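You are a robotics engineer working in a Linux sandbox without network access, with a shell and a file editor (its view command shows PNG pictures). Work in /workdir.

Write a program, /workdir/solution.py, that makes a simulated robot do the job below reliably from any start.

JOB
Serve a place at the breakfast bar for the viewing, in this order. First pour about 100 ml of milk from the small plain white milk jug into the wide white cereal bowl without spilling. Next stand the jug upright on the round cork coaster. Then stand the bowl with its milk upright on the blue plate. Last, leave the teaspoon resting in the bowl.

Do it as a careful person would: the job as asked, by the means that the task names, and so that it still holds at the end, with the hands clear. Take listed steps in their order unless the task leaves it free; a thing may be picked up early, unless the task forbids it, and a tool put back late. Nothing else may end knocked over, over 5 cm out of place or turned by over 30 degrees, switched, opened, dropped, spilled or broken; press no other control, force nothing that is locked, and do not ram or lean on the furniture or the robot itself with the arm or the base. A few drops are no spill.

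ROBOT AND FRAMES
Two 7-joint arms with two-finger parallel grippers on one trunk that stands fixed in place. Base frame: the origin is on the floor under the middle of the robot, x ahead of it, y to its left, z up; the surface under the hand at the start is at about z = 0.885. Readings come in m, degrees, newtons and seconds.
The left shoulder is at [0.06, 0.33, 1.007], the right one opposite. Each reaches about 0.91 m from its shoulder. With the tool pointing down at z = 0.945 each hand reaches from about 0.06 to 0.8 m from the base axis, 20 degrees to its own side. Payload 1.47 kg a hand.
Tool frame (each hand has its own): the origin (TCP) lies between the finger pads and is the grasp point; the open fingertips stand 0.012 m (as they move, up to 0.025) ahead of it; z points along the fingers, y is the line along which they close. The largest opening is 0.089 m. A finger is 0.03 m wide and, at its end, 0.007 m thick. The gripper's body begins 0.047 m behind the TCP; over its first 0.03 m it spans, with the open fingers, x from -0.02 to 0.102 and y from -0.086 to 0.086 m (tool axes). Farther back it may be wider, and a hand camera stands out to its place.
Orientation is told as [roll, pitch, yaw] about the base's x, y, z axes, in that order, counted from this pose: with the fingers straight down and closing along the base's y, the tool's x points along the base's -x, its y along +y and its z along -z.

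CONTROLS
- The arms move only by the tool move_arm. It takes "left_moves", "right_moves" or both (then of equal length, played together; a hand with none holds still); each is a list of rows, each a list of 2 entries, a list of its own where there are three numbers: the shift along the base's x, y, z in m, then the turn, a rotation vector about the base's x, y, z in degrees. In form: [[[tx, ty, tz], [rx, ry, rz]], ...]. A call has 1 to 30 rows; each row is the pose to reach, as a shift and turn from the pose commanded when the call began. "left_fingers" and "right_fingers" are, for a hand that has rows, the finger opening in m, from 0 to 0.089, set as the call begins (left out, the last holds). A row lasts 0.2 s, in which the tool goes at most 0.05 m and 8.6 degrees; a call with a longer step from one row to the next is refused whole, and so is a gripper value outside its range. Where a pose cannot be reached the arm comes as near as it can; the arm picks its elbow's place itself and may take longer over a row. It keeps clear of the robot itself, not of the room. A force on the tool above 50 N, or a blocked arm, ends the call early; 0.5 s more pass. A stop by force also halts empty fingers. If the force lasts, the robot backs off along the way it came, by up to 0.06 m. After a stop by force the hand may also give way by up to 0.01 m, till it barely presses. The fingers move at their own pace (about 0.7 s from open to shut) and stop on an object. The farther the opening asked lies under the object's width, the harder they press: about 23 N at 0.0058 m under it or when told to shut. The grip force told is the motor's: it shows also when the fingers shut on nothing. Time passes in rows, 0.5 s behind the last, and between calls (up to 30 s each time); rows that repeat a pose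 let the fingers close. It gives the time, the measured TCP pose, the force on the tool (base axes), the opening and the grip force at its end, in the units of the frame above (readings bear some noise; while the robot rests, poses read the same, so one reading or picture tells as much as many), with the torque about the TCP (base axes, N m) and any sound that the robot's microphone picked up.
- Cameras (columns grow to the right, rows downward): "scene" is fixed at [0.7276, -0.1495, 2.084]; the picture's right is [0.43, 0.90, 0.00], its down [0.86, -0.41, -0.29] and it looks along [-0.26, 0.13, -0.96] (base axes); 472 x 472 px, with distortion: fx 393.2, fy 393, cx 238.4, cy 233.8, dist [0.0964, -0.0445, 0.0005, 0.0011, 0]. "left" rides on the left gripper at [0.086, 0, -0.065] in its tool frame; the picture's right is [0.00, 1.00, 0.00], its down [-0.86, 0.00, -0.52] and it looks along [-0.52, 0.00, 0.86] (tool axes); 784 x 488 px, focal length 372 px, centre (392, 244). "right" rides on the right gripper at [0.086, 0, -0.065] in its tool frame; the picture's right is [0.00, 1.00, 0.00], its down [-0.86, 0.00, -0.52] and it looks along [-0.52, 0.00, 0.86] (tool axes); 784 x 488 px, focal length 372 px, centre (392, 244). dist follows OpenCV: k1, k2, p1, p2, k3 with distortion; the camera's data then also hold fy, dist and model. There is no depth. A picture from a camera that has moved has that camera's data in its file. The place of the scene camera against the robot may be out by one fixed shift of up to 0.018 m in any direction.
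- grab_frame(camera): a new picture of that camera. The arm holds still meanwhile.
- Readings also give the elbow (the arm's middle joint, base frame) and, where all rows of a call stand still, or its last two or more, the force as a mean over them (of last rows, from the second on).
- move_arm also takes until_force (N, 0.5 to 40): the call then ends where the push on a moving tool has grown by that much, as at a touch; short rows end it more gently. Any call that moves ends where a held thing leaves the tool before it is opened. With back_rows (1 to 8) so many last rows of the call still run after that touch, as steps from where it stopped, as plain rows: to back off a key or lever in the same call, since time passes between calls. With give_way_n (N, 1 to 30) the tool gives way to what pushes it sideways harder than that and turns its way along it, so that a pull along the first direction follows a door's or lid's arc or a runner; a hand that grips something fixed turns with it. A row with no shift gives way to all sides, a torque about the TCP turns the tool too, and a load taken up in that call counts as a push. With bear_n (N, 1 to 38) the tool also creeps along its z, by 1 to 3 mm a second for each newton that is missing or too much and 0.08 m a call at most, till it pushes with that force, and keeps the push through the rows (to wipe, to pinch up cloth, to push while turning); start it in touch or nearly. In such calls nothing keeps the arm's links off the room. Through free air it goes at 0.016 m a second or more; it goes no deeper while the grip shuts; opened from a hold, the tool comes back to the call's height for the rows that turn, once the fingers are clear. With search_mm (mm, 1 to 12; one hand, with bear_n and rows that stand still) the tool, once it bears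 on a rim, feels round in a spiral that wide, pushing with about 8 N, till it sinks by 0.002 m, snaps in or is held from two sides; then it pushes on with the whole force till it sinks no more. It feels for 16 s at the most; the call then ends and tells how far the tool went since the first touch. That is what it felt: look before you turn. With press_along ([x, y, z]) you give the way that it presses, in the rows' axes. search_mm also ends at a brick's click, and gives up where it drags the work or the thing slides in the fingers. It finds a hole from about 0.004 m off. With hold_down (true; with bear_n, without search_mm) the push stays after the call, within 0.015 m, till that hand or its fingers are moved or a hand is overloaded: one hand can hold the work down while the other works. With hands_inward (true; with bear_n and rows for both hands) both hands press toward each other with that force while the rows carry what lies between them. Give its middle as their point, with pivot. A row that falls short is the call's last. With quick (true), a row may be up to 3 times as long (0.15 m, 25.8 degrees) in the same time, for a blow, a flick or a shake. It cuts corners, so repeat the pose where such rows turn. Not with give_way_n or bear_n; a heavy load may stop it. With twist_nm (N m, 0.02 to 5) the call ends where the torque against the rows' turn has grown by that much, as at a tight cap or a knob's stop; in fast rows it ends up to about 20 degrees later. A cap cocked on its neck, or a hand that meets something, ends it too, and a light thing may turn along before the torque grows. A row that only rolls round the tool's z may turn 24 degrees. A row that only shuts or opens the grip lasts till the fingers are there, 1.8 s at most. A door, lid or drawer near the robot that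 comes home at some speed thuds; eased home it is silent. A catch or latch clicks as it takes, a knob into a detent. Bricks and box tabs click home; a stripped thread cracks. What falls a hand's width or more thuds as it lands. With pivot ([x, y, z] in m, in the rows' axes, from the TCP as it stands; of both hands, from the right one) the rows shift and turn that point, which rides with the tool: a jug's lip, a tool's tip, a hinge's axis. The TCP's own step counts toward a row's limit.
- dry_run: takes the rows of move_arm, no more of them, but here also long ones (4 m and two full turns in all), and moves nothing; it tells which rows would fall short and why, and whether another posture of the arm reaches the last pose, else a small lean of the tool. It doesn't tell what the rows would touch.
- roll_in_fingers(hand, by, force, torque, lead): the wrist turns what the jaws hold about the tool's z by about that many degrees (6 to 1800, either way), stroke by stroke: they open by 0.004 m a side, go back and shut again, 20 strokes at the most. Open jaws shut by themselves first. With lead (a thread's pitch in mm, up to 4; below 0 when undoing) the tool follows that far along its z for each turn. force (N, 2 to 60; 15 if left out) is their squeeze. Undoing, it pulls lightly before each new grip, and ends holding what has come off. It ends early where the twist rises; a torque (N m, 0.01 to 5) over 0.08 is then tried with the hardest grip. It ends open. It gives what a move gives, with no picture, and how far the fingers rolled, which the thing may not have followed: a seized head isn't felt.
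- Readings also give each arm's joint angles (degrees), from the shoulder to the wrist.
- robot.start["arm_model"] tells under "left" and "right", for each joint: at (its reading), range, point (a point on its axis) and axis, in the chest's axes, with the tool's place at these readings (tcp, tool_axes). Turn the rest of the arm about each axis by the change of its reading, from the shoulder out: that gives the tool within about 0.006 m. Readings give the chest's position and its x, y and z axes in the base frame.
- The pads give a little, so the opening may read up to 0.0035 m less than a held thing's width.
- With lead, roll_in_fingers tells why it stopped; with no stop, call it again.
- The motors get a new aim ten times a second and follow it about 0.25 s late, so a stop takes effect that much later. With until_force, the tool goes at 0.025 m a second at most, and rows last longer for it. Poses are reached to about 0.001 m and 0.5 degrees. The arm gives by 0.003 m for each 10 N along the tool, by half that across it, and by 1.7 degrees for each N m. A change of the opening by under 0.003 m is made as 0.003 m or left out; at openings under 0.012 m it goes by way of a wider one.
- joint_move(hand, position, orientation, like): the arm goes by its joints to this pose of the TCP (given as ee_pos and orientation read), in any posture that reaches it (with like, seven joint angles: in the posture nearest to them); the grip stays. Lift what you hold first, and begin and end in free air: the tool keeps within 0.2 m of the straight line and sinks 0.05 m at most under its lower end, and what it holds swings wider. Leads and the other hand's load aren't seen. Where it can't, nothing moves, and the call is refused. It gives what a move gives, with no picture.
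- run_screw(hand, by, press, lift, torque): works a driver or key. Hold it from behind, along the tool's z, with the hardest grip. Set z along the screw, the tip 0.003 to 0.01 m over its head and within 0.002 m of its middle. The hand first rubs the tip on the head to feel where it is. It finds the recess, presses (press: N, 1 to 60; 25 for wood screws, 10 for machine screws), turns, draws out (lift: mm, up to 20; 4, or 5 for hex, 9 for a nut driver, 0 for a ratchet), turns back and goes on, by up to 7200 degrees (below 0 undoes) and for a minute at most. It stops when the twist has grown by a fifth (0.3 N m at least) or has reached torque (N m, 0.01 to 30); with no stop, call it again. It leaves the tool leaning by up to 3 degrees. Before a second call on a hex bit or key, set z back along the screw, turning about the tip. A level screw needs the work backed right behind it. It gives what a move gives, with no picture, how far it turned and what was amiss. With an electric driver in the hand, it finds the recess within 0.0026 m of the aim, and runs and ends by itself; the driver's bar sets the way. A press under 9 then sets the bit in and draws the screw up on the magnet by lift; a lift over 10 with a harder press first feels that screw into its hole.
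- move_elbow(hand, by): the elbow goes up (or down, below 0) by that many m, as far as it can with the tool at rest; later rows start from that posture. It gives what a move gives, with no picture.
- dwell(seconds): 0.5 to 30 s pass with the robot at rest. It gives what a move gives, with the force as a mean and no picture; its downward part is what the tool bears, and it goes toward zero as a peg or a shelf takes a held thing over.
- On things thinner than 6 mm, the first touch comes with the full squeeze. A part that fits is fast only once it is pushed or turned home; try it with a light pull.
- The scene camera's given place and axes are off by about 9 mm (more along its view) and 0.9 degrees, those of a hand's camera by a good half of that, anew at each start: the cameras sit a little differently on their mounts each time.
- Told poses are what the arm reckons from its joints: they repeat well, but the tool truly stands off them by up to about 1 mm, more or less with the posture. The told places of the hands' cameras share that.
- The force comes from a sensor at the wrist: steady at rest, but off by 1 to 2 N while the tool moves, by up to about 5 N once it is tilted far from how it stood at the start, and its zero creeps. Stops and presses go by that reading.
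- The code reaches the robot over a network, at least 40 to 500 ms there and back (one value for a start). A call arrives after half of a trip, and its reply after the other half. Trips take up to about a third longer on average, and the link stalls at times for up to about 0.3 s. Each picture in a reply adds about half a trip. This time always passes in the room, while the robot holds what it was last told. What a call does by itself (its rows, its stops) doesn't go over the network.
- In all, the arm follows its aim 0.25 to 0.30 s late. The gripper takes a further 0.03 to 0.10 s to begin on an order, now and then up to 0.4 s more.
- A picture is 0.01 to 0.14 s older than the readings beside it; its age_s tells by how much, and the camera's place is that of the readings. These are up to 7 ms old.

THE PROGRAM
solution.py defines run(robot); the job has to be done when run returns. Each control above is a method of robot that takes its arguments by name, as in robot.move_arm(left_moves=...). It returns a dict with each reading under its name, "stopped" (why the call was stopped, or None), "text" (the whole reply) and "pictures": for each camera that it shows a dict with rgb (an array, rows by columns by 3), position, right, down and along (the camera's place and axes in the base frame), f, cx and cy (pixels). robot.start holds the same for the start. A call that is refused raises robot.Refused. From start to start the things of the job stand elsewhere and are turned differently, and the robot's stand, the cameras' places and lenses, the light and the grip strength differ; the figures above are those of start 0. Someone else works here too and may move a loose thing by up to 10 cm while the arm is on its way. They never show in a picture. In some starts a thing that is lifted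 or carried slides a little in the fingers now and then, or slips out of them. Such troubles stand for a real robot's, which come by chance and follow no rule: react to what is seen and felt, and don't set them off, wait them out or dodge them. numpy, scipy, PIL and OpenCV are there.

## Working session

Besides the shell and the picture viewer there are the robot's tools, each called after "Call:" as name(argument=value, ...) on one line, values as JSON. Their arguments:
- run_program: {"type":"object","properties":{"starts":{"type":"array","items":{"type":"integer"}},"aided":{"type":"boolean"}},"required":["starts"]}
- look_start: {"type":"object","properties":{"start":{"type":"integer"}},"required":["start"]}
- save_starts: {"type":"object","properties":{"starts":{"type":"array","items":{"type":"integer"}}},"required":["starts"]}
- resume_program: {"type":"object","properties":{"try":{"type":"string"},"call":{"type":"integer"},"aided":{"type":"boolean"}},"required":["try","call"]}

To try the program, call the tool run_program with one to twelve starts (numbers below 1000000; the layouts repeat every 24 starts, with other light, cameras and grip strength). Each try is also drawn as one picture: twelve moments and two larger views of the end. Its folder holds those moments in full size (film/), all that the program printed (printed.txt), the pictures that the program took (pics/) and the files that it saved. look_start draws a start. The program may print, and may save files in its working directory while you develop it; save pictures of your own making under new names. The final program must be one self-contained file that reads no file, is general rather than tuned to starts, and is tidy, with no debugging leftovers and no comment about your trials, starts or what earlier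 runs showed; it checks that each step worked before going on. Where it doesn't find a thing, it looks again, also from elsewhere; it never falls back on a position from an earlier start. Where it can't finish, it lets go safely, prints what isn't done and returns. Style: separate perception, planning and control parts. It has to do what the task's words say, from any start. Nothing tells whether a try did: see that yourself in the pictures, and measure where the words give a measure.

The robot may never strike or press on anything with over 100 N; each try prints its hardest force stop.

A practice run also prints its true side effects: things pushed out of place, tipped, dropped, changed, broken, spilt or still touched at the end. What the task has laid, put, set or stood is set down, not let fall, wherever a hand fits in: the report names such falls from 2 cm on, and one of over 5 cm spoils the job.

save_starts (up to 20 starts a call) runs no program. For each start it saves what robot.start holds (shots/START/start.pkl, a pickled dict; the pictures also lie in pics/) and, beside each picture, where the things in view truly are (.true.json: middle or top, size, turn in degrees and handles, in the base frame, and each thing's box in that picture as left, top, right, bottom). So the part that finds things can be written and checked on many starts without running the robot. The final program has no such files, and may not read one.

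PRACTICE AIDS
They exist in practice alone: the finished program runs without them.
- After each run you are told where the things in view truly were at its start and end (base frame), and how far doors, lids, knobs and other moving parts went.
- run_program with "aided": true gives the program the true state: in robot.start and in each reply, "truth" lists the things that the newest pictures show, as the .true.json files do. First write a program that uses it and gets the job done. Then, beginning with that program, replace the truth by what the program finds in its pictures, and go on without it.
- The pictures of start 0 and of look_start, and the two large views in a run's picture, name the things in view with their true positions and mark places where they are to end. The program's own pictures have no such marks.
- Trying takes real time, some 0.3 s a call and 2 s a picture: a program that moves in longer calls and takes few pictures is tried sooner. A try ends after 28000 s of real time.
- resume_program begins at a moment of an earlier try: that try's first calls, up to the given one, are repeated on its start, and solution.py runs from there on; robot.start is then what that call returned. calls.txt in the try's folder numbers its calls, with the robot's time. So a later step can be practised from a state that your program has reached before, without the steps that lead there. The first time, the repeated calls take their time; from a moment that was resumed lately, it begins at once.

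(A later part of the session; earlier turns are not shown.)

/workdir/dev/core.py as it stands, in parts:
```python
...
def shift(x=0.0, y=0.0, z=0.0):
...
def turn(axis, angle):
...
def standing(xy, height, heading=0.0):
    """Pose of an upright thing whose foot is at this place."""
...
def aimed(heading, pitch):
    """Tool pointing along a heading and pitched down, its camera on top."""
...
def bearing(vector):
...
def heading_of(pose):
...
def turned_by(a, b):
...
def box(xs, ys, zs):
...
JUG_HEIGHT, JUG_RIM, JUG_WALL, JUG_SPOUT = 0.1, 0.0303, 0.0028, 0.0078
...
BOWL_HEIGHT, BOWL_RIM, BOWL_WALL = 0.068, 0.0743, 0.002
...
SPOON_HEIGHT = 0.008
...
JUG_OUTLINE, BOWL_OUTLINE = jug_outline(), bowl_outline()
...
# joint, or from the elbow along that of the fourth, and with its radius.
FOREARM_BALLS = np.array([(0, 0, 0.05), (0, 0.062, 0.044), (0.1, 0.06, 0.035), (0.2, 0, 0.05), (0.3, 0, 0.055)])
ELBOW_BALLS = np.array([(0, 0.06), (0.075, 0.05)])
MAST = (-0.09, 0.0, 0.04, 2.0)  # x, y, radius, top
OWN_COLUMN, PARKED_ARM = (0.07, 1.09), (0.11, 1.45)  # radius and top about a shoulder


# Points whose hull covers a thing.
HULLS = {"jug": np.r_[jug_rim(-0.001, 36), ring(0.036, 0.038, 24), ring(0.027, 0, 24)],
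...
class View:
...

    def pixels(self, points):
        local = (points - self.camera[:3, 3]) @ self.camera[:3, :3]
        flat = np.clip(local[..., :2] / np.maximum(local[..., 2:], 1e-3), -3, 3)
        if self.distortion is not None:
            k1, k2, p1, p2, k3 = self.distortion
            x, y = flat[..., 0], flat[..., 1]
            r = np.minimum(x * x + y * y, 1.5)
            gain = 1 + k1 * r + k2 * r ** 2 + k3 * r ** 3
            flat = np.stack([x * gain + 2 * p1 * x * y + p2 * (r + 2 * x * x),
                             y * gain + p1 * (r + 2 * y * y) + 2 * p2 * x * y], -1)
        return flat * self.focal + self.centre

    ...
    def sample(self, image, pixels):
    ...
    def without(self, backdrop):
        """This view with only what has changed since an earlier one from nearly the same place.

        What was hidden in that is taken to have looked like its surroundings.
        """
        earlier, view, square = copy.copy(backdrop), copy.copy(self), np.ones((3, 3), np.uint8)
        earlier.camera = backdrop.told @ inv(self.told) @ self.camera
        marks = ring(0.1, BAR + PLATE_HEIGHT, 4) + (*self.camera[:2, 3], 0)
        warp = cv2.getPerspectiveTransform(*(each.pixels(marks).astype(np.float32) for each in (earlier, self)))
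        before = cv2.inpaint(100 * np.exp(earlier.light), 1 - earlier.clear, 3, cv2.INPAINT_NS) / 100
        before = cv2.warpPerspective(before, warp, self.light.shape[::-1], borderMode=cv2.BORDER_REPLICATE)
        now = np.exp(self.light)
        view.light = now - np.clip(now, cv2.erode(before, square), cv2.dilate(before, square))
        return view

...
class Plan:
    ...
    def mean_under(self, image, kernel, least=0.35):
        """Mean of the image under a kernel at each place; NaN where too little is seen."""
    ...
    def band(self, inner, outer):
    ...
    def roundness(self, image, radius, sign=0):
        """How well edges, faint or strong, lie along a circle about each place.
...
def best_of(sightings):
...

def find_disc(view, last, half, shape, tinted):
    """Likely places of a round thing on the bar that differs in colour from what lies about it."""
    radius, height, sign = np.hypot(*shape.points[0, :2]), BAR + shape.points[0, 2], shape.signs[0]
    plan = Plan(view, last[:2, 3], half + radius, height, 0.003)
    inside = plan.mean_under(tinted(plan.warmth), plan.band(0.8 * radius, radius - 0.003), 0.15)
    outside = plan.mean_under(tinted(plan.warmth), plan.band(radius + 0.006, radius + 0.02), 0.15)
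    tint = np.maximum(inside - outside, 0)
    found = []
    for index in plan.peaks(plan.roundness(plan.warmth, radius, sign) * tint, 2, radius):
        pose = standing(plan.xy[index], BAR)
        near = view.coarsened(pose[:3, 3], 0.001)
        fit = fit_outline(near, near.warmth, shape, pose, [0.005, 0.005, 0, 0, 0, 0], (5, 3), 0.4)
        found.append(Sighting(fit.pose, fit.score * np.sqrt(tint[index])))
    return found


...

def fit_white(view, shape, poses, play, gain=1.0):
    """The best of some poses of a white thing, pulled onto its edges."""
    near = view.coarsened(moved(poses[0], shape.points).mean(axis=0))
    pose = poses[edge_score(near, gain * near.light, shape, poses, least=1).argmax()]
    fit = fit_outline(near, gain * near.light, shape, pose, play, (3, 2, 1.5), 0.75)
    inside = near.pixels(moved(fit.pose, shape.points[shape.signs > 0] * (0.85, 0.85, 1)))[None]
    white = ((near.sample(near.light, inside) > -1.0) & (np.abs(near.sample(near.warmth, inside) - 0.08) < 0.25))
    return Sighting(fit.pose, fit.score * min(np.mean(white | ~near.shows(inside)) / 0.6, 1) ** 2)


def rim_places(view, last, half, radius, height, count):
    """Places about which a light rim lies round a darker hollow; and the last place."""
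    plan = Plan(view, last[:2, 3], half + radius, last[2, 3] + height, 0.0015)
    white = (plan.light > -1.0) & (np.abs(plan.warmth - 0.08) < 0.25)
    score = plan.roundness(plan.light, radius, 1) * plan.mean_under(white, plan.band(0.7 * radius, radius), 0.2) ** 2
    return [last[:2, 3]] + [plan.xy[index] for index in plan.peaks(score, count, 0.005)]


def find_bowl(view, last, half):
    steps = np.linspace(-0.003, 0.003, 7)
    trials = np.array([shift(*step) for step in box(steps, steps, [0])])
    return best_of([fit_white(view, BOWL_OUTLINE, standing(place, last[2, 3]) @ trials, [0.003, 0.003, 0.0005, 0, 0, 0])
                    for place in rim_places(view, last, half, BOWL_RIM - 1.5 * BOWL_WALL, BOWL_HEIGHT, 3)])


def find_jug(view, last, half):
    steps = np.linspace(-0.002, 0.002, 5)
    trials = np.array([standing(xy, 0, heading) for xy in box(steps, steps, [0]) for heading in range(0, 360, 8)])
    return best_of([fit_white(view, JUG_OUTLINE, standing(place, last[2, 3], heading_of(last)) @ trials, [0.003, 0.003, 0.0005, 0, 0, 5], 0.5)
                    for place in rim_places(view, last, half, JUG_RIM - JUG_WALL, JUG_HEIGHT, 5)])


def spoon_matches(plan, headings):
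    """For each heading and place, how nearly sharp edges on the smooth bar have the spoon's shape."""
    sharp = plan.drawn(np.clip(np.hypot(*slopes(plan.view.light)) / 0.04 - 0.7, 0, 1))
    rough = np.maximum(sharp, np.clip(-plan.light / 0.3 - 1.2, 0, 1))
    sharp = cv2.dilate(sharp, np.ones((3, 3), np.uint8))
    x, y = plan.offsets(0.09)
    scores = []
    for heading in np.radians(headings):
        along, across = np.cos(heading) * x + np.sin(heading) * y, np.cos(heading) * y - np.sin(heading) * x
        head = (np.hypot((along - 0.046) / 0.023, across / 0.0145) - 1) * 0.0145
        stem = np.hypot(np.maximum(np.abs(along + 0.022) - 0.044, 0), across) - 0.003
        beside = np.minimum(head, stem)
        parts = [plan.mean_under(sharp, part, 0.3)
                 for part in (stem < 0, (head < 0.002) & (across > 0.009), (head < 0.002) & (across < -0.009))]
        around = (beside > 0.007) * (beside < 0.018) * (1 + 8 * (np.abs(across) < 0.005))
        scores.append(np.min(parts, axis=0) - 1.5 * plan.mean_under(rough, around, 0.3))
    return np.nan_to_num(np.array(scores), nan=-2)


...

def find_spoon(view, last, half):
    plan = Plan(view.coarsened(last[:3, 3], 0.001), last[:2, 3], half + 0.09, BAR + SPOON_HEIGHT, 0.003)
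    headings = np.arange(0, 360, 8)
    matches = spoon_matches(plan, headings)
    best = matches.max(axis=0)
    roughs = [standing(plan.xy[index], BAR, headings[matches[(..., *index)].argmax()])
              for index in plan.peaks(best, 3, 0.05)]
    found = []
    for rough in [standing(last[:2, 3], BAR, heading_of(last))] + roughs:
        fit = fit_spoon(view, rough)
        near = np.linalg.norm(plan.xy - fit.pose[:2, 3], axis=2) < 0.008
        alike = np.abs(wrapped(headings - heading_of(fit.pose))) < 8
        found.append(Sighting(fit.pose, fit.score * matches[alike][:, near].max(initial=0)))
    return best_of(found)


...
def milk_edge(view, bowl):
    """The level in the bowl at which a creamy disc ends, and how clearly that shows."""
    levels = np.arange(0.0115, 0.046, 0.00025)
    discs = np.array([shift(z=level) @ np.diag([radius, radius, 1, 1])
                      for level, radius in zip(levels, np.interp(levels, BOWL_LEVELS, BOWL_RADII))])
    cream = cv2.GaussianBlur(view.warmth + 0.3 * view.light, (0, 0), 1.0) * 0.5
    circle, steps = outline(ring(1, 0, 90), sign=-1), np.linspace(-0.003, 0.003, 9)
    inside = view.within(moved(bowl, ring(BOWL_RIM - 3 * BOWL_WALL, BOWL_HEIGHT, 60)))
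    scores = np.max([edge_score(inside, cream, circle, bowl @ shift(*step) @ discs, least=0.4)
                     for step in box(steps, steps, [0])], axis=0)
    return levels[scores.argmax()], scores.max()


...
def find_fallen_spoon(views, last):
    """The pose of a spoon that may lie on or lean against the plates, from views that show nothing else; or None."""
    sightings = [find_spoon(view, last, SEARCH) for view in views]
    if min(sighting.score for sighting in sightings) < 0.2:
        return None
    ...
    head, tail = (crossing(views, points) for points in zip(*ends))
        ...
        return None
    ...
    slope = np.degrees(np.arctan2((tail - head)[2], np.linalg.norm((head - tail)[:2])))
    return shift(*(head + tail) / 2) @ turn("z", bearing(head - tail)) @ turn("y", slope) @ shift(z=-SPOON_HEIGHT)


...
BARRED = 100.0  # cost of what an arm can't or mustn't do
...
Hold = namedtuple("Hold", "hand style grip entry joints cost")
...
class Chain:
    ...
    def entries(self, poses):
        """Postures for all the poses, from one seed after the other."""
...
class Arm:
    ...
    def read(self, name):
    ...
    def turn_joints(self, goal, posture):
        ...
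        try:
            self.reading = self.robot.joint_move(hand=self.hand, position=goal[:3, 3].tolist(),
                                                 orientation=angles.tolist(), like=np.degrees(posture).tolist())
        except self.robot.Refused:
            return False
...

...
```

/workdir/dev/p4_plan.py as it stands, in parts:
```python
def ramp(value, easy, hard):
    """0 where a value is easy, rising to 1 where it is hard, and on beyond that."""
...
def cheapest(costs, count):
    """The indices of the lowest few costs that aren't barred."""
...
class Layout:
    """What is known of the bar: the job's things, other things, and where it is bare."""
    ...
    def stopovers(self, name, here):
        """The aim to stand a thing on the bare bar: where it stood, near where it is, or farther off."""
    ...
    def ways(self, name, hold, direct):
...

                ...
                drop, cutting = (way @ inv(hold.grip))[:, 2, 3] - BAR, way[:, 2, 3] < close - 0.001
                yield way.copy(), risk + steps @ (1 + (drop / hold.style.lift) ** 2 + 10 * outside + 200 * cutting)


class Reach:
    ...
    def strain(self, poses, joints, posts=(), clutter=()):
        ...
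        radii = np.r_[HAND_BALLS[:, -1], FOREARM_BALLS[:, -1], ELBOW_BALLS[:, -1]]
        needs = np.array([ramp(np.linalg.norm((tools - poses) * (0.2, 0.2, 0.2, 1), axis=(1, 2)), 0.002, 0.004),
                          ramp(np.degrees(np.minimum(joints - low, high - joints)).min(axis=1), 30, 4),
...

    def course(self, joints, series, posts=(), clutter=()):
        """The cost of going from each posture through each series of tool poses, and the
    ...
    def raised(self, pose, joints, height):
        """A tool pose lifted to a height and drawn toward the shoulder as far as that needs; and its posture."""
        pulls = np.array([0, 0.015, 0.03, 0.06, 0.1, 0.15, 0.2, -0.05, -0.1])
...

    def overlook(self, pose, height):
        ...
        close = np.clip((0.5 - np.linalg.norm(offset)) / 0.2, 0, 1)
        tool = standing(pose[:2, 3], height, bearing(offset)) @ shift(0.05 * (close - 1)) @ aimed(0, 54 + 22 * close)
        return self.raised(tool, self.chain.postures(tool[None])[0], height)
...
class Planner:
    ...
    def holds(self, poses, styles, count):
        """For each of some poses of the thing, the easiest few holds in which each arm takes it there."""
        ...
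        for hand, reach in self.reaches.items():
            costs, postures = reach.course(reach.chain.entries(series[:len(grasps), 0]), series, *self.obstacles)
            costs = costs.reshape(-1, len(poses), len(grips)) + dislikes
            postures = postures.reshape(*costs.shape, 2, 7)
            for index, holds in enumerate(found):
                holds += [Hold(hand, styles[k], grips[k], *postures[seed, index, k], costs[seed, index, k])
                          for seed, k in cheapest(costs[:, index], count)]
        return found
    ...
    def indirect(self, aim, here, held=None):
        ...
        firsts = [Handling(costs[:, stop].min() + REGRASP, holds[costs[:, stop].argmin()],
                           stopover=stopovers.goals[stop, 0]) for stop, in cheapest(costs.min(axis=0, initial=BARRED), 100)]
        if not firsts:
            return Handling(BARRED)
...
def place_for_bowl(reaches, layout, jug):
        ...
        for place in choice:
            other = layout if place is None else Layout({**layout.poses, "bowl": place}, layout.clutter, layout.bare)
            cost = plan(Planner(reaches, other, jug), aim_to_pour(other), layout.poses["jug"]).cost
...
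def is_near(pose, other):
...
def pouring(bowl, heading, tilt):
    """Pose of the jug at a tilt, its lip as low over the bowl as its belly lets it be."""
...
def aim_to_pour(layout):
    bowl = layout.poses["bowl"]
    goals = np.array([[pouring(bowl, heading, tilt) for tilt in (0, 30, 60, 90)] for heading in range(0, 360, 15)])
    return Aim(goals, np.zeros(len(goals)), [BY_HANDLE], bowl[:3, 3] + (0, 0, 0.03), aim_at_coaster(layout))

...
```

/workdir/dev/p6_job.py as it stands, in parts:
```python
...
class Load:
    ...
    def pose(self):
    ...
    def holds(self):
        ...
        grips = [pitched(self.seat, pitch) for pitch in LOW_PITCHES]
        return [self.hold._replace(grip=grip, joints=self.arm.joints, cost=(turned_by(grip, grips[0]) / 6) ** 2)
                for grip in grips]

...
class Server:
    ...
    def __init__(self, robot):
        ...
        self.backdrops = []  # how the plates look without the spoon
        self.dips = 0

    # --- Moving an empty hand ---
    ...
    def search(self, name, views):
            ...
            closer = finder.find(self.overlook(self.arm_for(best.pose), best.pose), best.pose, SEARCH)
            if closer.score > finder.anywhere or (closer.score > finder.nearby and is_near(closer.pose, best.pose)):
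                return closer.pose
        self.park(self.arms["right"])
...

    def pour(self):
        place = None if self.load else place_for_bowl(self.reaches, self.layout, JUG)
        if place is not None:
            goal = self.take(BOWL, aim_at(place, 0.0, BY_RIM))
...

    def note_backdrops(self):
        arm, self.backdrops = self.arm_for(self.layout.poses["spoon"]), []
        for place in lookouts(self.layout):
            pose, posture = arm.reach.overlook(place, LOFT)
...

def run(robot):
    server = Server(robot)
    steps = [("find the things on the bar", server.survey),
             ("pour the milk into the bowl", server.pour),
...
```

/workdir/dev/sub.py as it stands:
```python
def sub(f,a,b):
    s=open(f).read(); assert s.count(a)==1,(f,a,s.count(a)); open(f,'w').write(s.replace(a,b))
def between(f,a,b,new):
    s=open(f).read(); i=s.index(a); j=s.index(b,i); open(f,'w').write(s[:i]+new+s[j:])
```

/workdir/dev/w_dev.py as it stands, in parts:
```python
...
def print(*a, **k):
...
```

```bash
cd /workdir/dev; sed -i 's/view.warmth + 0.3 \* view.light/view.warmth + 0.6 * view.light/' p2_find.py; ./build.sh final; awk 'length>110 {print FILENAME":"FNR": "length}' p[0-6]*.py; awk 'length>100' core.py | wc -l; python - <<'E'
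import ast,re,collections
src=open('core.py').read(); t=ast.parse(src)
names=collections.Counter(re.findall(r'[A-Za-z_]\w*',src))
defs=set()
for n in ast.walk(t):
    if isinstance(n,(ast.FunctionDef,ast.ClassDef)): defs.add(n.name)
    if isinstance(n,ast.Name) and isinstance(n.ctx,ast.Store): defs.add(n.id)
    if isinstance(n,ast.Attribute) and isinstance(n.ctx,ast.Store): defs.add(n.attr)
    if isinstance(n,ast.alias): defs.add(n.name)
print([d for d in defs if names[d]<2])
for f in ast.walk(t):
    if isinstance(f,ast.FunctionDef):
        st={n.id for n in ast.walk(f) if isinstance(n,ast.Name) and isinstance(n.ctx,ast.Store)}|{a.arg for a in f.args.args}
        ld={n.id for n in ast.walk(f) if isinstance(n,ast.Name) and isinstance(n.ctx,ast.Load)}
        u=st-ld-{'_','self'}
        if u: print(f.name,u)
        if not ast.get_docstring(f) and f.end_lineno-f.lineno>6 and f.name!='__init__': print('  nodoc',f.name,f.end_lineno-f.lineno)
E
```

```text
2004 ../solution.py
p0_head.py:223: 112
p1_view.py:76: 112
p2_find.py:48: 113
p2_find.py:56: 117
p2_find.py:63: 120
p2_find.py:69: 114
p2_find.py:70: 142
p2_find.py:87: 111
p2_find.py:205: 117
p2_find.py:215: 114
p4_plan.py:108: 115
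p4_plan.py:131: 112
p4_plan.py:162: 113
p4_plan.py:176: 117
p4_plan.py:206: 113
p4_plan.py:249: 124
p4_plan.py:282: 117
p4_plan.py:390: 115
p5_control.py:119: 112
p6_job.py:47: 112
p6_job.py:120: 116
108
['numpy']
  nodoc find_spoon 13
  nodoc run 15
  nodoc pixels 10
holds {'holds'}
  nodoc pour 9
  nodoc note_backdrops 8
```

```bash
cd /workdir/dev; export OMP_NUM_THREADS=1 OPENBLAS_NUM_THREADS=1; cp core.py /tmp/core_before.py; python - <<'E'
from sub import *
sub('p0_head.py','''FOREARM_BALLS = np.array([(0, 0, 0.05), (0, 0.062, 0.044), (0.1, 0.06, 0.035), (0.2, 0, 0.05), (0.3, 0, 0.055)])''',
'''FOREARM_BALLS = np.array([(0, 0, 0.05), (0, 0.062, 0.044), (0.1, 0.06, 0.035),
                          (0.2, 0, 0.05), (0.3, 0, 0.055)])''')
sub('p0_head.py','''about a shoulder


# Points whose''','''about a shoulder

# Points whose''')
sub('p1_view.py','''        warp = cv2.getPerspectiveTransform(*(each.pixels(marks).astype(np.float32) for each in (earlier, self)))''',
'''        warp = cv2.getPerspectiveTransform(np.float32(earlier.pixels(marks)), np.float32(self.pixels(marks)))''')
sub('p1_view.py','''    def pixels(self, points):
''','''    def pixels(self, points):
        """Where points show in the picture, as column and row."""
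''')
f='p2_find.py'
sub(f,'''def fit_white(view''','''def is_white(light, warmth):
    return (light > -1.0) & (np.abs(warmth - 0.08) < 0.25)


def fit_white(view''')
sub(f,'''    white = ((near.sample(near.light, inside) > -1.0) & (np.abs(near.sample(near.warmth, inside) - 0.08) < 0.25))''',
'''    white = is_white(near.sample(near.light, inside), near.sample(near.warmth, inside))''')
sub(f,'''    white = (plan.light > -1.0) & (np.abs(plan.warmth - 0.08) < 0.25)
    score = plan.roundness(plan.light, radius, 1) * plan.mean_under(white, plan.band(0.7 * radius, radius), 0.2) ** 2
''','''    white = plan.mean_under(is_white(plan.light, plan.warmth), plan.band(0.7 * radius, radius), 0.2)
    score = plan.roundness(plan.light, radius, 1) * white ** 2
''')
between(f,'def find_bowl(view, last, half):','def spoon_matches','''def find_bowl(view, last, half):
    steps, play = np.linspace(-0.003, 0.003, 7), [0.003, 0.003, 0.0005, 0, 0, 0]
    trials = np.array([shift(*step) for step in box(steps, steps, [0])])
    return best_of(fit_white(view, BOWL_OUTLINE, standing(place, last[2, 3]) @ trials, play)
                   for place in rim_places(view, last, half, BOWL_RIM - 1.5 * BOWL_WALL, BOWL_HEIGHT, 3))


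def find_jug(view, last, half):
    steps, play = np.linspace(-0.002, 0.002, 5), [0.003, 0.003, 0.0005, 0, 0, 5]
    trials = np.array([standing(xy, 0, heading_of(last)) @ turn("z", angle)
                       for xy in box(steps, steps, [0]) for angle in range(0, 360, 8)])
    return best_of(fit_white(view, JUG_OUTLINE, standing(place, last[2, 3]) @ trials, play, 0.5)
                   for place in rim_places(view, last, half, JUG_RIM - JUG_WALL, JUG_HEIGHT, 5))


''')
sub(f,'''        parts = [plan.mean_under(sharp, part, 0.3)
                 for part in (stem < 0, (head < 0.002) & (across > 0.009), (head < 0.002) & (across < -0.009))]
''','''        flanks = [(head < 0.002) & (side * across > 0.009) for side in (1, -1)]
        parts = [plan.mean_under(sharp, part, 0.3) for part in (stem < 0, *flanks)]
''')
sub(f,'''    """The pose of a spoon that may lie on or lean against the plates, from views that show nothing else; or None."""''',
'''    """The pose of a spoon on or against the plates, from views that show nothing else; or None."""''')
sub(f,'''    return shift(*(head + tail) / 2) @ turn("z", bearing(head - tail)) @ turn("y", slope) @ shift(z=-SPOON_HEIGHT)''',
'''    middle = shift(*(head + tail) / 2) @ turn("z", bearing(head - tail)) @ turn("y", slope)
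    return middle @ shift(z=-SPOON_HEIGHT)''')
sub(f,'''def find_spoon(view, last, half):
''','''def find_spoon(view, last, half):
    """The best of the spoon's last pose and the likeliest others, each pulled onto its edges."""
''')
sub(f,'''def find_disc(view, last, half, shape, tinted):''','''# Each finder searches a square, given by its half side, about a thing's last pose.
def find_disc(view, last, half, shape, tinted):''')
f='p4_plan.py'
sub(f,'''                yield way.copy(), risk + steps @ (1 + (drop / hold.style.lift) ** 2 + 10 * outside + 200 * cutting)''',
'''                tolls = 1 + (drop / hold.style.lift) ** 2 + 10 * outside + 200 * cutting
                yield way.copy(), risk + steps @ tolls''')
sub(f,'''        needs = np.array([ramp(np.linalg.norm((tools - poses) * (0.2, 0.2, 0.2, 1), axis=(1, 2)), 0.002, 0.004),''',
'''        misses = np.linalg.norm((tools - poses) * (0.2, 0.2, 0.2, 1), axis=(1, 2))
        needs = np.array([ramp(misses, 0.002, 0.004),''')
sub(f,'''        """A tool pose lifted to a height and drawn toward the shoulder as far as that needs; and its posture."""''',
'''        """A tool pose lifted to a height, and drawn in as far as that needs; and its posture."""''')
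sub(f,'''        tool = standing(pose[:2, 3], height, bearing(offset)) @ shift(0.05 * (close - 1)) @ aimed(0, 54 + 22 * close)''',
'''        over = standing(pose[:2, 3], height, bearing(offset))
        tool = over @ shift(0.05 * (close - 1)) @ aimed(0, 54 + 22 * close)''')
sub(f,'''            costs, postures = reach.course(reach.chain.entries(series[:len(grasps), 0]), series, *self.obstacles)''',
'''            entries = reach.chain.entries(series[:len(grasps), 0])
            costs, postures = reach.course(entries, series, *self.obstacles)''')
sub(f,'''            for index, holds in enumerate(found):
                holds += [Hold(hand, styles[k], grips[k], *postures[seed, index, k], costs[seed, index, k])
                          for seed, k in cheapest(costs[:, index], count)]''','''            for at, holds in enumerate(found):
                holds.extend(Hold(hand, styles[k], grips[k], *postures[seed, at, k], costs[seed, at, k])
                             for seed, k in cheapest(costs[:, at], count))''')
sub(f,'''                           stopover=stopovers.goals[stop, 0]) for stop, in cheapest(costs.min(axis=0, initial=BARRED), 100)]''',
'''                           stopover=stopovers.goals[stop, 0])
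                  for stop, in cheapest(costs.min(axis=0, initial=BARRED), 100)]''')
sub(f,'''            other = layout if place is None else Layout({**layout.poses, "bowl": place}, layout.clutter, layout.bare)''',
'''            poses = {**layout.poses, "bowl": here if place is None else place}
            other = Layout(poses, layout.clutter, layout.bare)''')
sub(f,'''    goals = np.array([[pouring(bowl, heading, tilt) for tilt in (0, 30, 60, 90)] for heading in range(0, 360, 15)])''',
'''    goals = np.array([[pouring(bowl, heading, tilt) for tilt in (0, 30, 60, 90)]
                      for heading in range(0, 360, 15)])''')
sub('p5_control.py','''            self.reading = self.robot.joint_move(hand=self.hand, position=goal[:3, 3].tolist(),
                                                 orientation=angles.tolist(), like=np.degrees(posture).tolist())''',
'''            self.reading = self.robot.joint_move(
                hand=self.hand, position=goal[:3, 3].tolist(), orientation=angles.tolist(),
                like=np.degrees(posture).tolist())''')
f='p6_job.py'
sub(f,'''        return [self.hold._replace(grip=grip, joints=self.arm.joints, cost=(turned_by(grip, grips[0]) / 6) ** 2)
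                for grip in grips]''','''        now = self.hold._replace(joints=self.arm.joints)
        return [now._replace(grip=grip, cost=(turned_by(grip, grips[0]) / 6) ** 2) for grip in grips]''')
sub(f,'''            if closer.score > finder.anywhere or (closer.score > finder.nearby and is_near(closer.pose, best.pose)):
''','''            confirmed = closer.score > finder.nearby and is_near(closer.pose, best.pose)
            if confirmed or closer.score > finder.anywhere:
''')
sub(f,'''    def pour(self):
''','''    def pour(self):
        """Pour the milk, after bringing the bowl within the jug's reach if it isn't."""
''')
sub(f,'''    def note_backdrops(self):
''','''    def note_backdrops(self):
        """Look over the plates, so that the spoon can be told from them should it fall there."""
''')
sub(f,'''def run(robot):
''','''def run(robot):
    """Do the steps in their order, take the hands clear and tell what is done."""
''')
sub(f,"        self.dips = 0\n","        self.dips = 0  # how often the spoon was found lying in the bowl\n")
E
./build.sh final;  awk 'length>110 {print FILENAME":"FNR": "length}' p[0-6]*.py; grep -n -i "trial\|start \|run \|earlier\|practice\|debug" core.py | cut -c1-140
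```

```text
2025 ../solution.py
316:        """This view with only what has changed since an earlier one from nearly the same place.
320:        earlier, view, square = copy.copy(backdrop), copy.copy(self), np.ones((3, 3), np.uint8)
321:        earlier.camera = backdrop.told @ inv(self.told) @ self.camera
323:        warp = cv2.getPerspectiveTransform(np.float32(earlier.pixels(marks)), np.float32(self.pixels(marks)))
324:        before = cv2.inpaint(100 * np.exp(earlier.light), 1 - earlier.clear, 3, cv2.INPAINT_NS) / 100
345:    """A view redrawn from above on a level plane: rows run along y, columns along x."""
475:        trials = np.array([nudged(pose, (state + 1e-3 * unit) * play) for unit in np.eye(6)])
476:        rates = ((projected(view, shape, trials)[0] - at) * across).sum(axis=2).T / 1e-3
492:    start = poses[edge_score(view, soft, shape, poses).argmax()]
550:    trials = np.array([shift(*step) for step in box(steps, steps, [0])])
551:    return best_of(fit_white(view, BOWL_OUTLINE, standing(place, last[2, 3]) @ trials, play)
557:    trials = np.array([standing(xy, 0, heading_of(last)) @ turn("z", angle)
559:    return best_of(fit_white(view, JUG_OUTLINE, standing(place, last[2, 3]) @ trials, play, 0.5)
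583:    trials = np.array([standing(xy, 0, heading) for heading in range(-6, 7, 2)
587:    pose = rough @ trials[edge_score(near, dim, SPOON_OUTLINE, rough @ trials, least=1).argmax()]
640:    trials = (swings[:, None] @ sags @ pinch).reshape(-1, 4, 4)
641:    likely = trials[np.argsort(-edge_score(near, dim, shape, trials, (-1, 1), 0.45))[:4]]
643:            for start in (pinch, *likely)]
788:    # Postures to start from: the tool down, so with the elbow to either side, and the wrist bent up.
1338:    """Shares of a way, row by row, that start and end gently."""
1386:        """Run through poses, one a row; tells whether the force asked for ended that early."""
1420:        start = self.pose
1823:        start = pitch_of(load.pose)
1825:        poses = np.array([pouring(self.layout.poses["bowl"], heading, start + (end - start) * share)
1837:        """Tip the jug so far that no more than some ml can run out, and back; False if it has slid before."""
1915:        for arm, pose, posture, earlier in self.backdrops:
1917:            views.append(arm.view().without(earlier))
```

```bash
cd /workdir/dev; sed -i 's/\btrials\b/guesses/g' p1_view.py p2_find.py; python - <<'E'
from sub import *
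sub('p2_find.py','''    guesses = np.array([standing(xy, 0, heading_of(last)) @ turn("z", angle)
                       for''','''    guesses = np.array([standing(xy, 0, heading_of(last)) @ turn("z", angle)
                        for''')
sub('p2_find.py','''    guesses = np.array([standing(xy, 0, heading) for heading in range(-6, 7, 2)
                       for xy in box(np.linspace(-0.009, 0.009, 7), np.linspace(-0.0045, 0.0045, 7), [0])])''','''    steps = np.linspace(-0.0045, 0.0045, 7)
    guesses = np.array([standing(xy, 0, heading) for heading in range(-6, 7, 2)
                        for xy in box(2 * steps, steps, [0])])''')
E
./build.sh final; awk 'length>110 {print FILENAME":"FNR": "length}' p[0-6]*.py; mkdir -p old8; cp p*.py w_dev.py old8/
```

```text
2026 ../solution.py
```

Call:
run_program(starts=[200,201,202,203,204,205,206,207,208,209,210,211])

```text
start 200: the program ran to its end; ended at 317 s after 164 calls; force stops 0; side effects: none; picture: runs/049_start200/film.png
truly, at the start (base frame, m): milk jug middle [0.746, 0.067, 0.935], turned 141.0 degrees; cereal bowl middle [0.469, -0.216, 0.919], turned -123.0 degrees; coaster middle [0.745, -0.103, 0.888], turned -25.0 degrees; side plate middle [0.35, 0.065, 0.903], turned -90.0 degrees; teaspoon middle [0.225, 0.471, 0.892], turned 104.0 degrees; dinner plate middle [0.35, 0.065, 0.899], turned -90.0 degrees; round place mat middle [0.35, 0.065, 0.886], turned -90.0 degrees; teacup middle [0.595, 0.3, 0.92], turned -110.0 degrees
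truly, at the end (base frame, m): milk jug middle [0.739, -0.088, 0.941], turned 104.0 degrees; cereal bowl middle [0.35, 0.068, 0.932], turned -81.0 degrees; coaster middle [0.745, -0.103, 0.888], turned -25.0 degrees; side plate middle [0.35, 0.065, 0.903], turned -90.0 degrees; teaspoon middle [0.339, 0.099, 0.946], turned -72.0 degrees
Done, with about 106 ml of milk in the bowl

start 201: the program ran to its end; ended at 305 s after 145 calls; force stops 0; side effects: none; picture: runs/049_start201/film.png
truly, at the start (base frame, m): milk jug middle [0.742, 0.047, 0.935], turned -180.0 degrees; cereal bowl middle [0.364, -0.442, 0.919], turned -31.0 degrees; coaster middle [0.857, -0.149, 0.888], turned -82.0 degrees; side plate middle [0.35, -0.035, 0.903], turned -90.0 degrees; teaspoon middle [0.387, 0.292, 0.892], turned 158.0 degrees; teacup middle [0.595, 0.41, 0.92], turned 110.0 degrees; round place mat middle [0.35, 0.655, 0.887], turned -90.0 degrees; tap lever middle [0.64, 0.545, 0.966], turned to 0.0 degrees (shut 0.0, open 50.0); washing-up liquid pump middle [0.588, 0.73, 1.043], slid to -0.0 (shut 0.0, open 0.013); teacup middle [0.595, 0.2, 0.92], turned -110.0 degrees
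truly, at the end (base frame, m): milk jug middle [0.838, -0.148, 0.941], turned 137.0 degrees; cereal bowl middle [0.351, -0.037, 0.932], turned 27.0 degrees; coaster middle [0.857, -0.149, 0.888], turned -82.0 degrees; side plate middle [0.35, -0.035, 0.903], turned -90.0 degrees; teaspoon middle [0.353, -0.006, 0.945], turned -96.0 degrees
truly, parts that move: tap lever turns from 0 (shut) to 50 (open) degrees: 0 at the start, 0 to 0 on the way, 0 at the end; washing-up liquid pump slides from 0 (shut) to 13 (open) mm: -0 at the start, -0 to -0 on the way, -0 at the end
Done, with about 94 ml of milk in the bowl

start 202: the program ran to its end; ended at 292 s after 161 calls; force stops 0; side effects: none; picture: runs/049_start202/film.png
truly, at the start (base frame, m): milk jug middle [0.848, -0.151, 0.935], turned -66.0 degrees; cereal bowl middle [0.336, -0.338, 0.919], turned 130.0 degrees; coaster middle [0.791, 0.001, 0.888], turned -92.0 degrees; side plate middle [0.4, 0.065, 0.903], turned -90.0 degrees; teaspoon middle [0.427, 0.317, 0.892], turned -107.0 degrees; dinner plate middle [0.4, 0.065, 0.899], turned -90.0 degrees; round place mat middle [0.4, 0.065, 0.886], turned -90.0 degrees
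truly, at the end (base frame, m): milk jug middle [0.779, -0.015, 0.941], turned -95.0 degrees; cereal bowl middle [0.399, 0.065, 0.932], turned -155.0 degrees; coaster middle [0.791, 0.001, 0.888], turned -92.0 degrees; side plate middle [0.4, 0.065, 0.903], turned -90.0 degrees; teaspoon middle [0.401, 0.095, 0.945], turned -96.0 degrees
truly, parts that move: tap lever turns from 0 (shut) to 50 (open) degrees: 0 at the start, 0 to 0 on the way, 0 at the end
Done, with about 100 ml of milk in the bowl

start 203: the program ran to its end; ended at 410 s after 214 calls; force stops 0; side effects: none; picture: runs/049_start203/film.png
truly, at the start (base frame, m): milk jug middle [0.819, -0.227, 0.935], turned 11.0 degrees; cereal bowl middle [0.304, -0.471, 0.919], turned -113.0 degrees; coaster middle [0.657, -0.291, 0.888], turned -115.0 degrees; side plate middle [0.35, -0.135, 0.903], turned -90.0 degrees; teaspoon middle [0.307, 0.294, 0.892], turned 108.0 degrees; round place mat middle [0.35, 0.555, 0.887], turned -90.0 degrees; washing-up liquid pump middle [0.588, 0.63, 1.043], slid to -0.0 (shut 0.0, open 0.013); tap lever middle [0.64, 0.445, 0.966], turned to 0.0 degrees (shut 0.0, open 50.0); dinner plate middle [0.35, -0.135, 0.899], turned -90.0 degrees; teacup middle [0.595, 0.31, 0.92], turned 110.0 degrees; round place mat middle [0.35, -0.135, 0.886], turned -90.0 degrees; washing-up liquid bottle middle [0.575, 0.63, 0.946], turned -90.0 degrees
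truly, at the end (base frame, m): milk jug middle [0.639, -0.298, 0.941], turned -156.0 degrees; cereal bowl middle [0.35, -0.136, 0.932], turned -52.0 degrees; coaster middle [0.657, -0.291, 0.888], turned -115.0 degrees; side plate middle [0.35, -0.135, 0.903], turned -90.0 degrees; teaspoon middle [0.345, -0.108, 0.946], turned -68.0 degrees
truly, parts that move: washing-up liquid pump slides from 0 (shut) to 13 (open) mm: -0 at the start, -0 to -0 on the way, -0 at the end; tap lever turns from 0 (shut) to 50 (open) degrees: 0 at the start, 0 to 0 on the way, 0 at the end
Setback: stopped in row 20 (right hand): the held thing left the tool; the commanded pose is now the measured one
Done, with about 100 ml of milk in the bowl

start 204: the program ran to its end; ended at 341 s after 194 calls; force stops 0; side effects: none; picture: runs/049_start204/film.png
truly, at the start (base frame, m): milk jug middle [0.708, -0.124, 0.935], turned -116.0 degrees; cereal bowl middle [0.374, -0.151, 0.919], turned 52.0 degrees; coaster middle [0.782, -0.435, 0.888], turned -139.0 degrees; side plate middle [0.576, 0.081, 0.903], turned -135.0 degrees; teaspoon middle [0.731, 0.365, 0.892], turned -27.0 degrees
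truly, at the end (base frame, m): milk jug middle [0.762, -0.441, 0.941], turned -164.0 degrees; cereal bowl middle [0.575, 0.082, 0.932], turned 82.0 degrees; coaster middle [0.782, -0.435, 0.888], turned -139.0 degrees; side plate middle [0.576, 0.081, 0.903], turned -135.0 degrees; teaspoon middle [0.591, 0.111, 0.946], turned -119.0 degrees
truly, parts that move: tap lever turns from 0 (shut) to 50 (open) degrees: 0 at the start, 0 to 0 on the way, 0 at the end
Setback: stopped in row 14 (left hand): the held thing left the tool; the commanded pose is now the measured one
Done, with about 100 ml of milk in the bowl

start 205: the program ran to its end; ended at 238 s after 127 calls; force stops 0; side effects: spilled 97 ml or g; something was spilt; picture: runs/049_start205/film.png
truly, at the start (base frame, m): milk jug middle [0.759, 0.05, 0.935], turned 161.0 degrees; cereal bowl middle [0.505, -0.202, 0.919], turned -145.0 degrees; coaster middle [0.848, -0.086, 0.888], turned -89.0 degrees; side plate middle [0.4, 0.115, 0.903], turned -90.0 degrees; teaspoon middle [0.332, 0.421, 0.892], turned -176.0 degrees; dinner plate middle [0.4, 0.115, 0.899], turned -90.0 degrees; round place mat middle [0.4, 0.115, 0.886], turned -90.0 degrees
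truly, at the end (base frame, m): milk jug middle [0.629, 0.014, 0.935], turned -169.0 degrees; cereal bowl middle [0.505, -0.202, 0.919], turned -145.0 degrees; coaster middle [0.848, -0.086, 0.888], turned -89.0 degrees; side plate middle [0.4, 0.115, 0.903], turned -90.0 degrees; teaspoon middle [0.332, 0.421, 0.892], turned -176.0 degrees
Setback: the jug gives no more than 48 ml
Setback: the jug gives no more than 48 ml
Setback: the jug gives no more than 48 ml
Setback: the jug gives no more than 48 ml
Setback: the jug gives no more than 48 ml
Setback: the jug gives no more than 48 ml
Setback: the jug gives no more than 48 ml
Setback: the jug gives no more than 48 ml
Setback: the jug gives no more than 48 ml
Setback: the jug gives no more than 48 ml
Setback: the jug gives no more than 48 ml
Setback: the jug gives no more than 48 ml
Not done: pour the milk into the bowl
Not done: stand the jug on the coaster
Not done: stand the bowl on the plate
Not done: look over the plates
Not done: leave the spoon in the bowl

start 206: the program ran to its end; ended at 377 s after 199 calls; force stops 0; side effects: none; picture: runs/049_start206/film.png
truly, at the start (base frame, m): milk jug middle [0.828, 0.071, 0.935], turned -179.0 degrees; cereal bowl middle [0.647, -0.409, 0.919], turned -103.0 degrees; coaster middle [0.764, -0.068, 0.888], turned -19.0 degrees; side plate middle [0.45, 0.015, 0.903], turned -90.0 degrees; teaspoon middle [0.362, 0.427, 0.892], turned 133.0 degrees; round place mat middle [0.45, 0.705, 0.887], turned -90.0 degrees; washing-up liquid pump middle [0.688, 0.78, 1.043], slid to -0.0 (shut 0.0, open 0.013); tap lever middle [0.74, 0.594, 0.966], turned to 0.0 degrees (shut 0.0, open 50.0); teacup middle [0.695, 0.46, 0.92],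 turned 110.0 degrees
truly, at the end (base frame, m): milk jug middle [0.747, -0.064, 0.941], turned 160.0 degrees; cereal bowl middle [0.446, 0.016, 0.932], turned -41.0 degrees; coaster middle [0.764, -0.068, 0.888], turned -19.0 degrees; side plate middle [0.45, 0.015, 0.903], turned -90.0 degrees; teaspoon middle [0.437, 0.043, 0.945], turned -70.0 degrees
truly, parts that move: washing-up liquid pump slides from 0 (shut) to 13 (open) mm: -0 at the start, -0 to -0 on the way, -0 at the end; tap lever turns from 0 (shut) to 50 (open) degrees: 0 at the start, 0 to 0 on the way, 0 at the end
Setback: the spoon isn't where it should be
Done, with about 100 ml of milk in the bowl

start 207: the program ran to its end; ended at 277 s after 144 calls; force stops 0; side effects: none; picture: runs/049_start207/film.png
truly, at the start (base frame, m): milk jug middle [0.604, 0.252, 0.935], turned 17.0 degrees; cereal bowl middle [0.383, -0.05, 0.919], turned 173.0 degrees; coaster middle [0.831, -0.007, 0.888], turned -39.0 degrees; side plate middle [0.35, 0.365, 0.903], turned -90.0 degrees; teaspoon middle [0.413, 0.776, 0.892], turned -9.0 degrees; dinner plate middle [0.35, 0.365, 0.899], turned -90.0 degrees; round place mat middle [0.35, 0.365, 0.886], turned -90.0 degrees
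truly, at the end (base frame, m): milk jug middle [0.84, 0.005, 0.941], turned 61.0 degrees; cereal bowl middle [0.351, 0.363, 0.932], turned -141.0 degrees; coaster middle [0.831, -0.007, 0.888], turned -39.0 degrees; side plate middle [0.35, 0.365, 0.903], turned -90.0 degrees; teaspoon middle [0.358, 0.395, 0.946], turned -98.0 degrees
truly, parts that move: tap lever turns from 0 (shut) to 50 (open) degrees: 0 at the start, 0 to 0 on the way, 0 at the end
Done, with about 98 ml of milk in the bowl

start 208: the program ran to its end; ended at 345 s after 167 calls; force stops 0; side effects: none; picture: runs/049_start208/film.png
truly, at the start (base frame, m): milk jug middle [0.806, 0.098, 0.935], turned -7.0 degrees; cereal bowl middle [0.386, -0.23, 0.919], turned 65.0 degrees; coaster middle [0.797, -0.139, 0.888], turned -139.0 degrees; side plate middle [0.45, 0.115, 0.903], turned -90.0 degrees; teaspoon middle [0.441, 0.41, 0.892], turned 27.0 degrees; dinner plate middle [0.45, 0.115, 0.899], turned -90.0 degrees; round place mat middle [0.45, 0.115, 0.886], turned -90.0 degrees
truly, at the end (base frame, m): milk jug middle [0.794, -0.156, 0.941], turned -102.0 degrees; cereal bowl middle [0.451, 0.114, 0.932], turned 81.0 degrees; coaster middle [0.797, -0.139, 0.888], turned -139.0 degrees; side plate middle [0.45, 0.115, 0.903], turned -90.0 degrees; teaspoon middle [0.451, 0.147, 0.946], turned -89.0 degrees
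truly, parts that move: tap lever turns from 0 (shut) to 50 (open) degrees: 0 at the start, 0 to 0 on the way, 0 at the end
Done, with about 100 ml of milk in the bowl

start 209: the program ran to its end; ended at 261 s after 140 calls; force stops 0; side effects: none; picture: runs/049_start209/film.png
truly, at the start (base frame, m): milk jug middle [0.764, 0.198, 0.935], turned 153.0 degrees; cereal bowl middle [0.289, -0.095, 0.919], turned -101.0 degrees; coaster middle [0.853, -0.045, 0.888], turned -55.0 degrees; side plate middle [0.35, 0.165, 0.903], turned -90.0 degrees; teaspoon middle [0.302, 0.398, 0.892], turned 179.0 degrees; dinner plate middle [0.35, 0.165, 0.899], turned -90.0 degrees; round place mat middle [0.35, 0.165, 0.886], turned -90.0 degrees
truly, at the end (base frame, m): milk jug middle [0.839, -0.039, 0.941], turned 144.0 degrees; cereal bowl middle [0.35, 0.164, 0.932], turned -85.0 degrees; coaster middle [0.853, -0.045, 0.888], turned -55.0 degrees; side plate middle [0.35, 0.165, 0.903], turned -90.0 degrees; teaspoon middle [0.344, 0.197, 0.946], turned -77.0 degrees
Done, with about 94 ml of milk in the bowl

start 210: the program ran to its end; ended at 435 s after 242 calls; force stops 0; side effects: none; picture: runs/049_start210/film.png
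truly, at the start (base frame, m): milk jug middle [0.851, -0.003, 0.935], turned 175.0 degrees; cereal bowl middle [0.543, -0.333, 0.919], turned -123.0 degrees; coaster middle [0.719, -0.135, 0.888], turned -82.0 degrees; side plate middle [0.45, 0.065, 0.903], turned -90.0 degrees; teaspoon middle [0.333, 0.464, 0.892], turned 70.0 degrees; round place mat middle [0.45, 0.755, 0.887], turned -90.0 degrees
truly, at the end (base frame, m): milk jug middle [0.709, -0.118, 0.941], turned 121.0 degrees; cereal bowl middle [0.451, 0.067, 0.932], turned -83.0 degrees; coaster middle [0.719, -0.135, 0.888], turned -82.0 degrees; side plate middle [0.45, 0.065, 0.903], turned -90.0 degrees; teaspoon middle [0.446, 0.099, 0.946], turned -82.0 degrees
truly, parts that move: tap lever turns from 0 (shut) to 50 (open) degrees: 0 at the start, 0 to 0 on the way, 0 at the end
Setback: stopped in row 18 (left hand): the held thing left the tool; the commanded pose is now the measured one
Done, with about 102 ml of milk in the bowl

start 211: the program ran to its end; ended at 485 s after 245 calls; force stops 0; side effects: none; picture: runs/049_start211/film.png
truly, at the start (base frame, m): milk jug middle [0.842, -0.15, 0.935], turned -106.0 degrees; cereal bowl middle [0.263, -0.453, 0.919], turned -178.0 degrees; coaster middle [0.712, -0.377, 0.888], turned -14.0 degrees; side plate middle [0.35, -0.035, 0.903], turned -90.0 degrees; teaspoon middle [0.329, 0.418, 0.892], turned -37.0 degrees; dinner plate middle [0.35, -0.035, 0.899], turned -90.0 degrees; round place mat middle [0.35, -0.035, 0.886], turned -90.0 degrees; teacup middle [0.595, 0.2, 0.92], turned -110.0 degrees
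truly, at the end (base frame, m): milk jug middle [0.692, -0.377, 0.941], turned -166.0 degrees; cereal bowl middle [0.35, -0.037, 0.932], turned -82.0 degrees; coaster middle [0.712, -0.377, 0.888], turned -15.0 degrees; side plate middle [0.35, -0.035, 0.903], turned -90.0 degrees; teaspoon middle [0.349, 0.006, 0.949], turned -90.0 degrees
truly, parts that move: tap lever turns from 0 (shut) to 50 (open) degrees: 0 at the start, 0 to 0 on the way, 0 at the end
Setback: right hand to [ 0.2  -0.27  1.04]: out of reach
Setback: stopped in row 11 (left hand): the held thing left the tool; the commanded pose is now the measured one
Done, with about 100 ml of milk in the bowl
```

View /workdir/runs/049_start205/film.png

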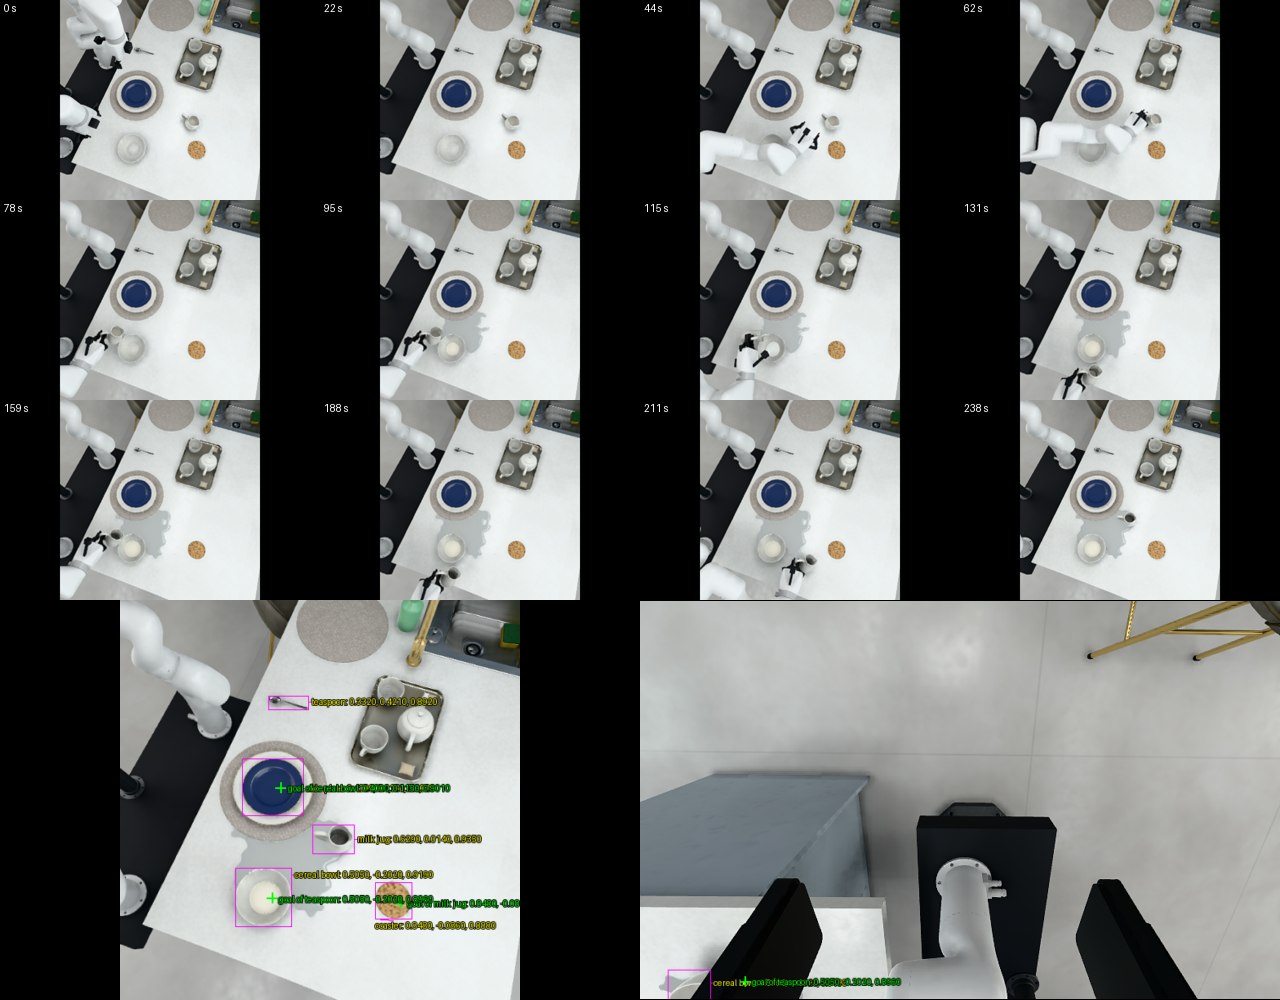

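```bash
cd /workdir; ls runs/049_start205/pics/*.png | xargs -n1 basename | tr '\n' ' '; sed -n 10,100p runs/049_start205/calls.txt | awk '{printf "%s:%s:%s ", $1,$2,$4}'
```

```text
000_left.png 000_right.png 000_scene.png 004_left.png 006_left.png 010_right.png 013_right.png 019_right.png 021_right.png 027_right.png 029_right.png 037_right.png 043_right.png 058_right.png 063_right.png 077_right.png 082_right.png 093_right.png 098_right.png 101_right.png 105_right.png 108_right.png 112_right.png 115_right.png 118_right.png 122_right.png 125_right.png 128_right.png 132_right.png 135_right.png 140_right.png 146_right.png 149_right.png 10:22.3:grab_frame 11:37.4:joint_move 12:37.6:dry_run 13:43.9:move_arm 14:44.1:grab_frame 15:48.7:move_arm 16:48.9:grab_frame 17:52.1:move_arm 18:53.5:move_arm 19:55.3:move_arm 20:55.5:grab_frame 21:57.7:move_arm 22:57.9:grab_frame 23:60.3:move_arm 24:62.0:move_arm 25:62.7:dry_run 26:67.3:move_arm 27:71.8:move_arm 28:72.1:grab_frame 29:73.0:dry_run 30:76.8:move_arm 31:78.1:dwell 32:78.4:grab_frame 33:78.8:dry_run 34:80.8:move_arm 35:81.0:dry_run 36:86.6:move_arm 37:86.8:dry_run 38:88.8:move_arm 39:91.6:dwell 40:95.3:move_arm 41:96.7:dwell 42:97.2:dry_run 43:100.9:move_arm 44:101.2:grab_frame 45:102.2:dry_run 46:106.0:move_arm 47:107.3:dwell 48:107.6:grab_frame 49:108.0:dry_run 50:111.8:move_arm 51:112.0:dry_run 52:114.8:move_arm 53:115.0:dry_run 54:117.0:move_arm 55:119.7:dwell 56:124.3:move_arm 57:125.6:dwell 58:126.2:dry_run 59:129.9:move_arm 60:130.2:grab_frame 61:131.2:dry_run 62:134.9:move_arm 63:136.2:dwell 64:136.5:grab_frame 65:136.9:dry_run 66:141.5:move_arm 67:141.8:dry_run 68:145.5:move_arm 69:145.8:dry_run 70:147.7:move_arm 71:150.4:dwell 72:156.4:move_arm 73:156.7:grab_frame 74:158.3:dwell 75:158.7:dry_run 76:162.5:move_arm 77:162.7:grab_frame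 78:164.6:dwell 79:166.4:move_arm 80:166.7:grab_frame 81:168.5:dwell 82:170.3:move_arm 83:170.6:grab_frame 84:172.4:dwell 85:174.2:move_arm 86:174.4:grab_frame 87:176.3:dwell 88:178.1:move_arm 89:178.3:grab_frame 90:180.2:dwell 91:182.0:move_arm 92:182.2:grab_frame 93:184.1:dwell 94:185.9:move_arm 95:186.1:grab_frame 96:188.0:dwell 97:189.8:move_arm 98:190.1:grab_frame 99:191.9:dwell 100:193.7:move_arm 
```

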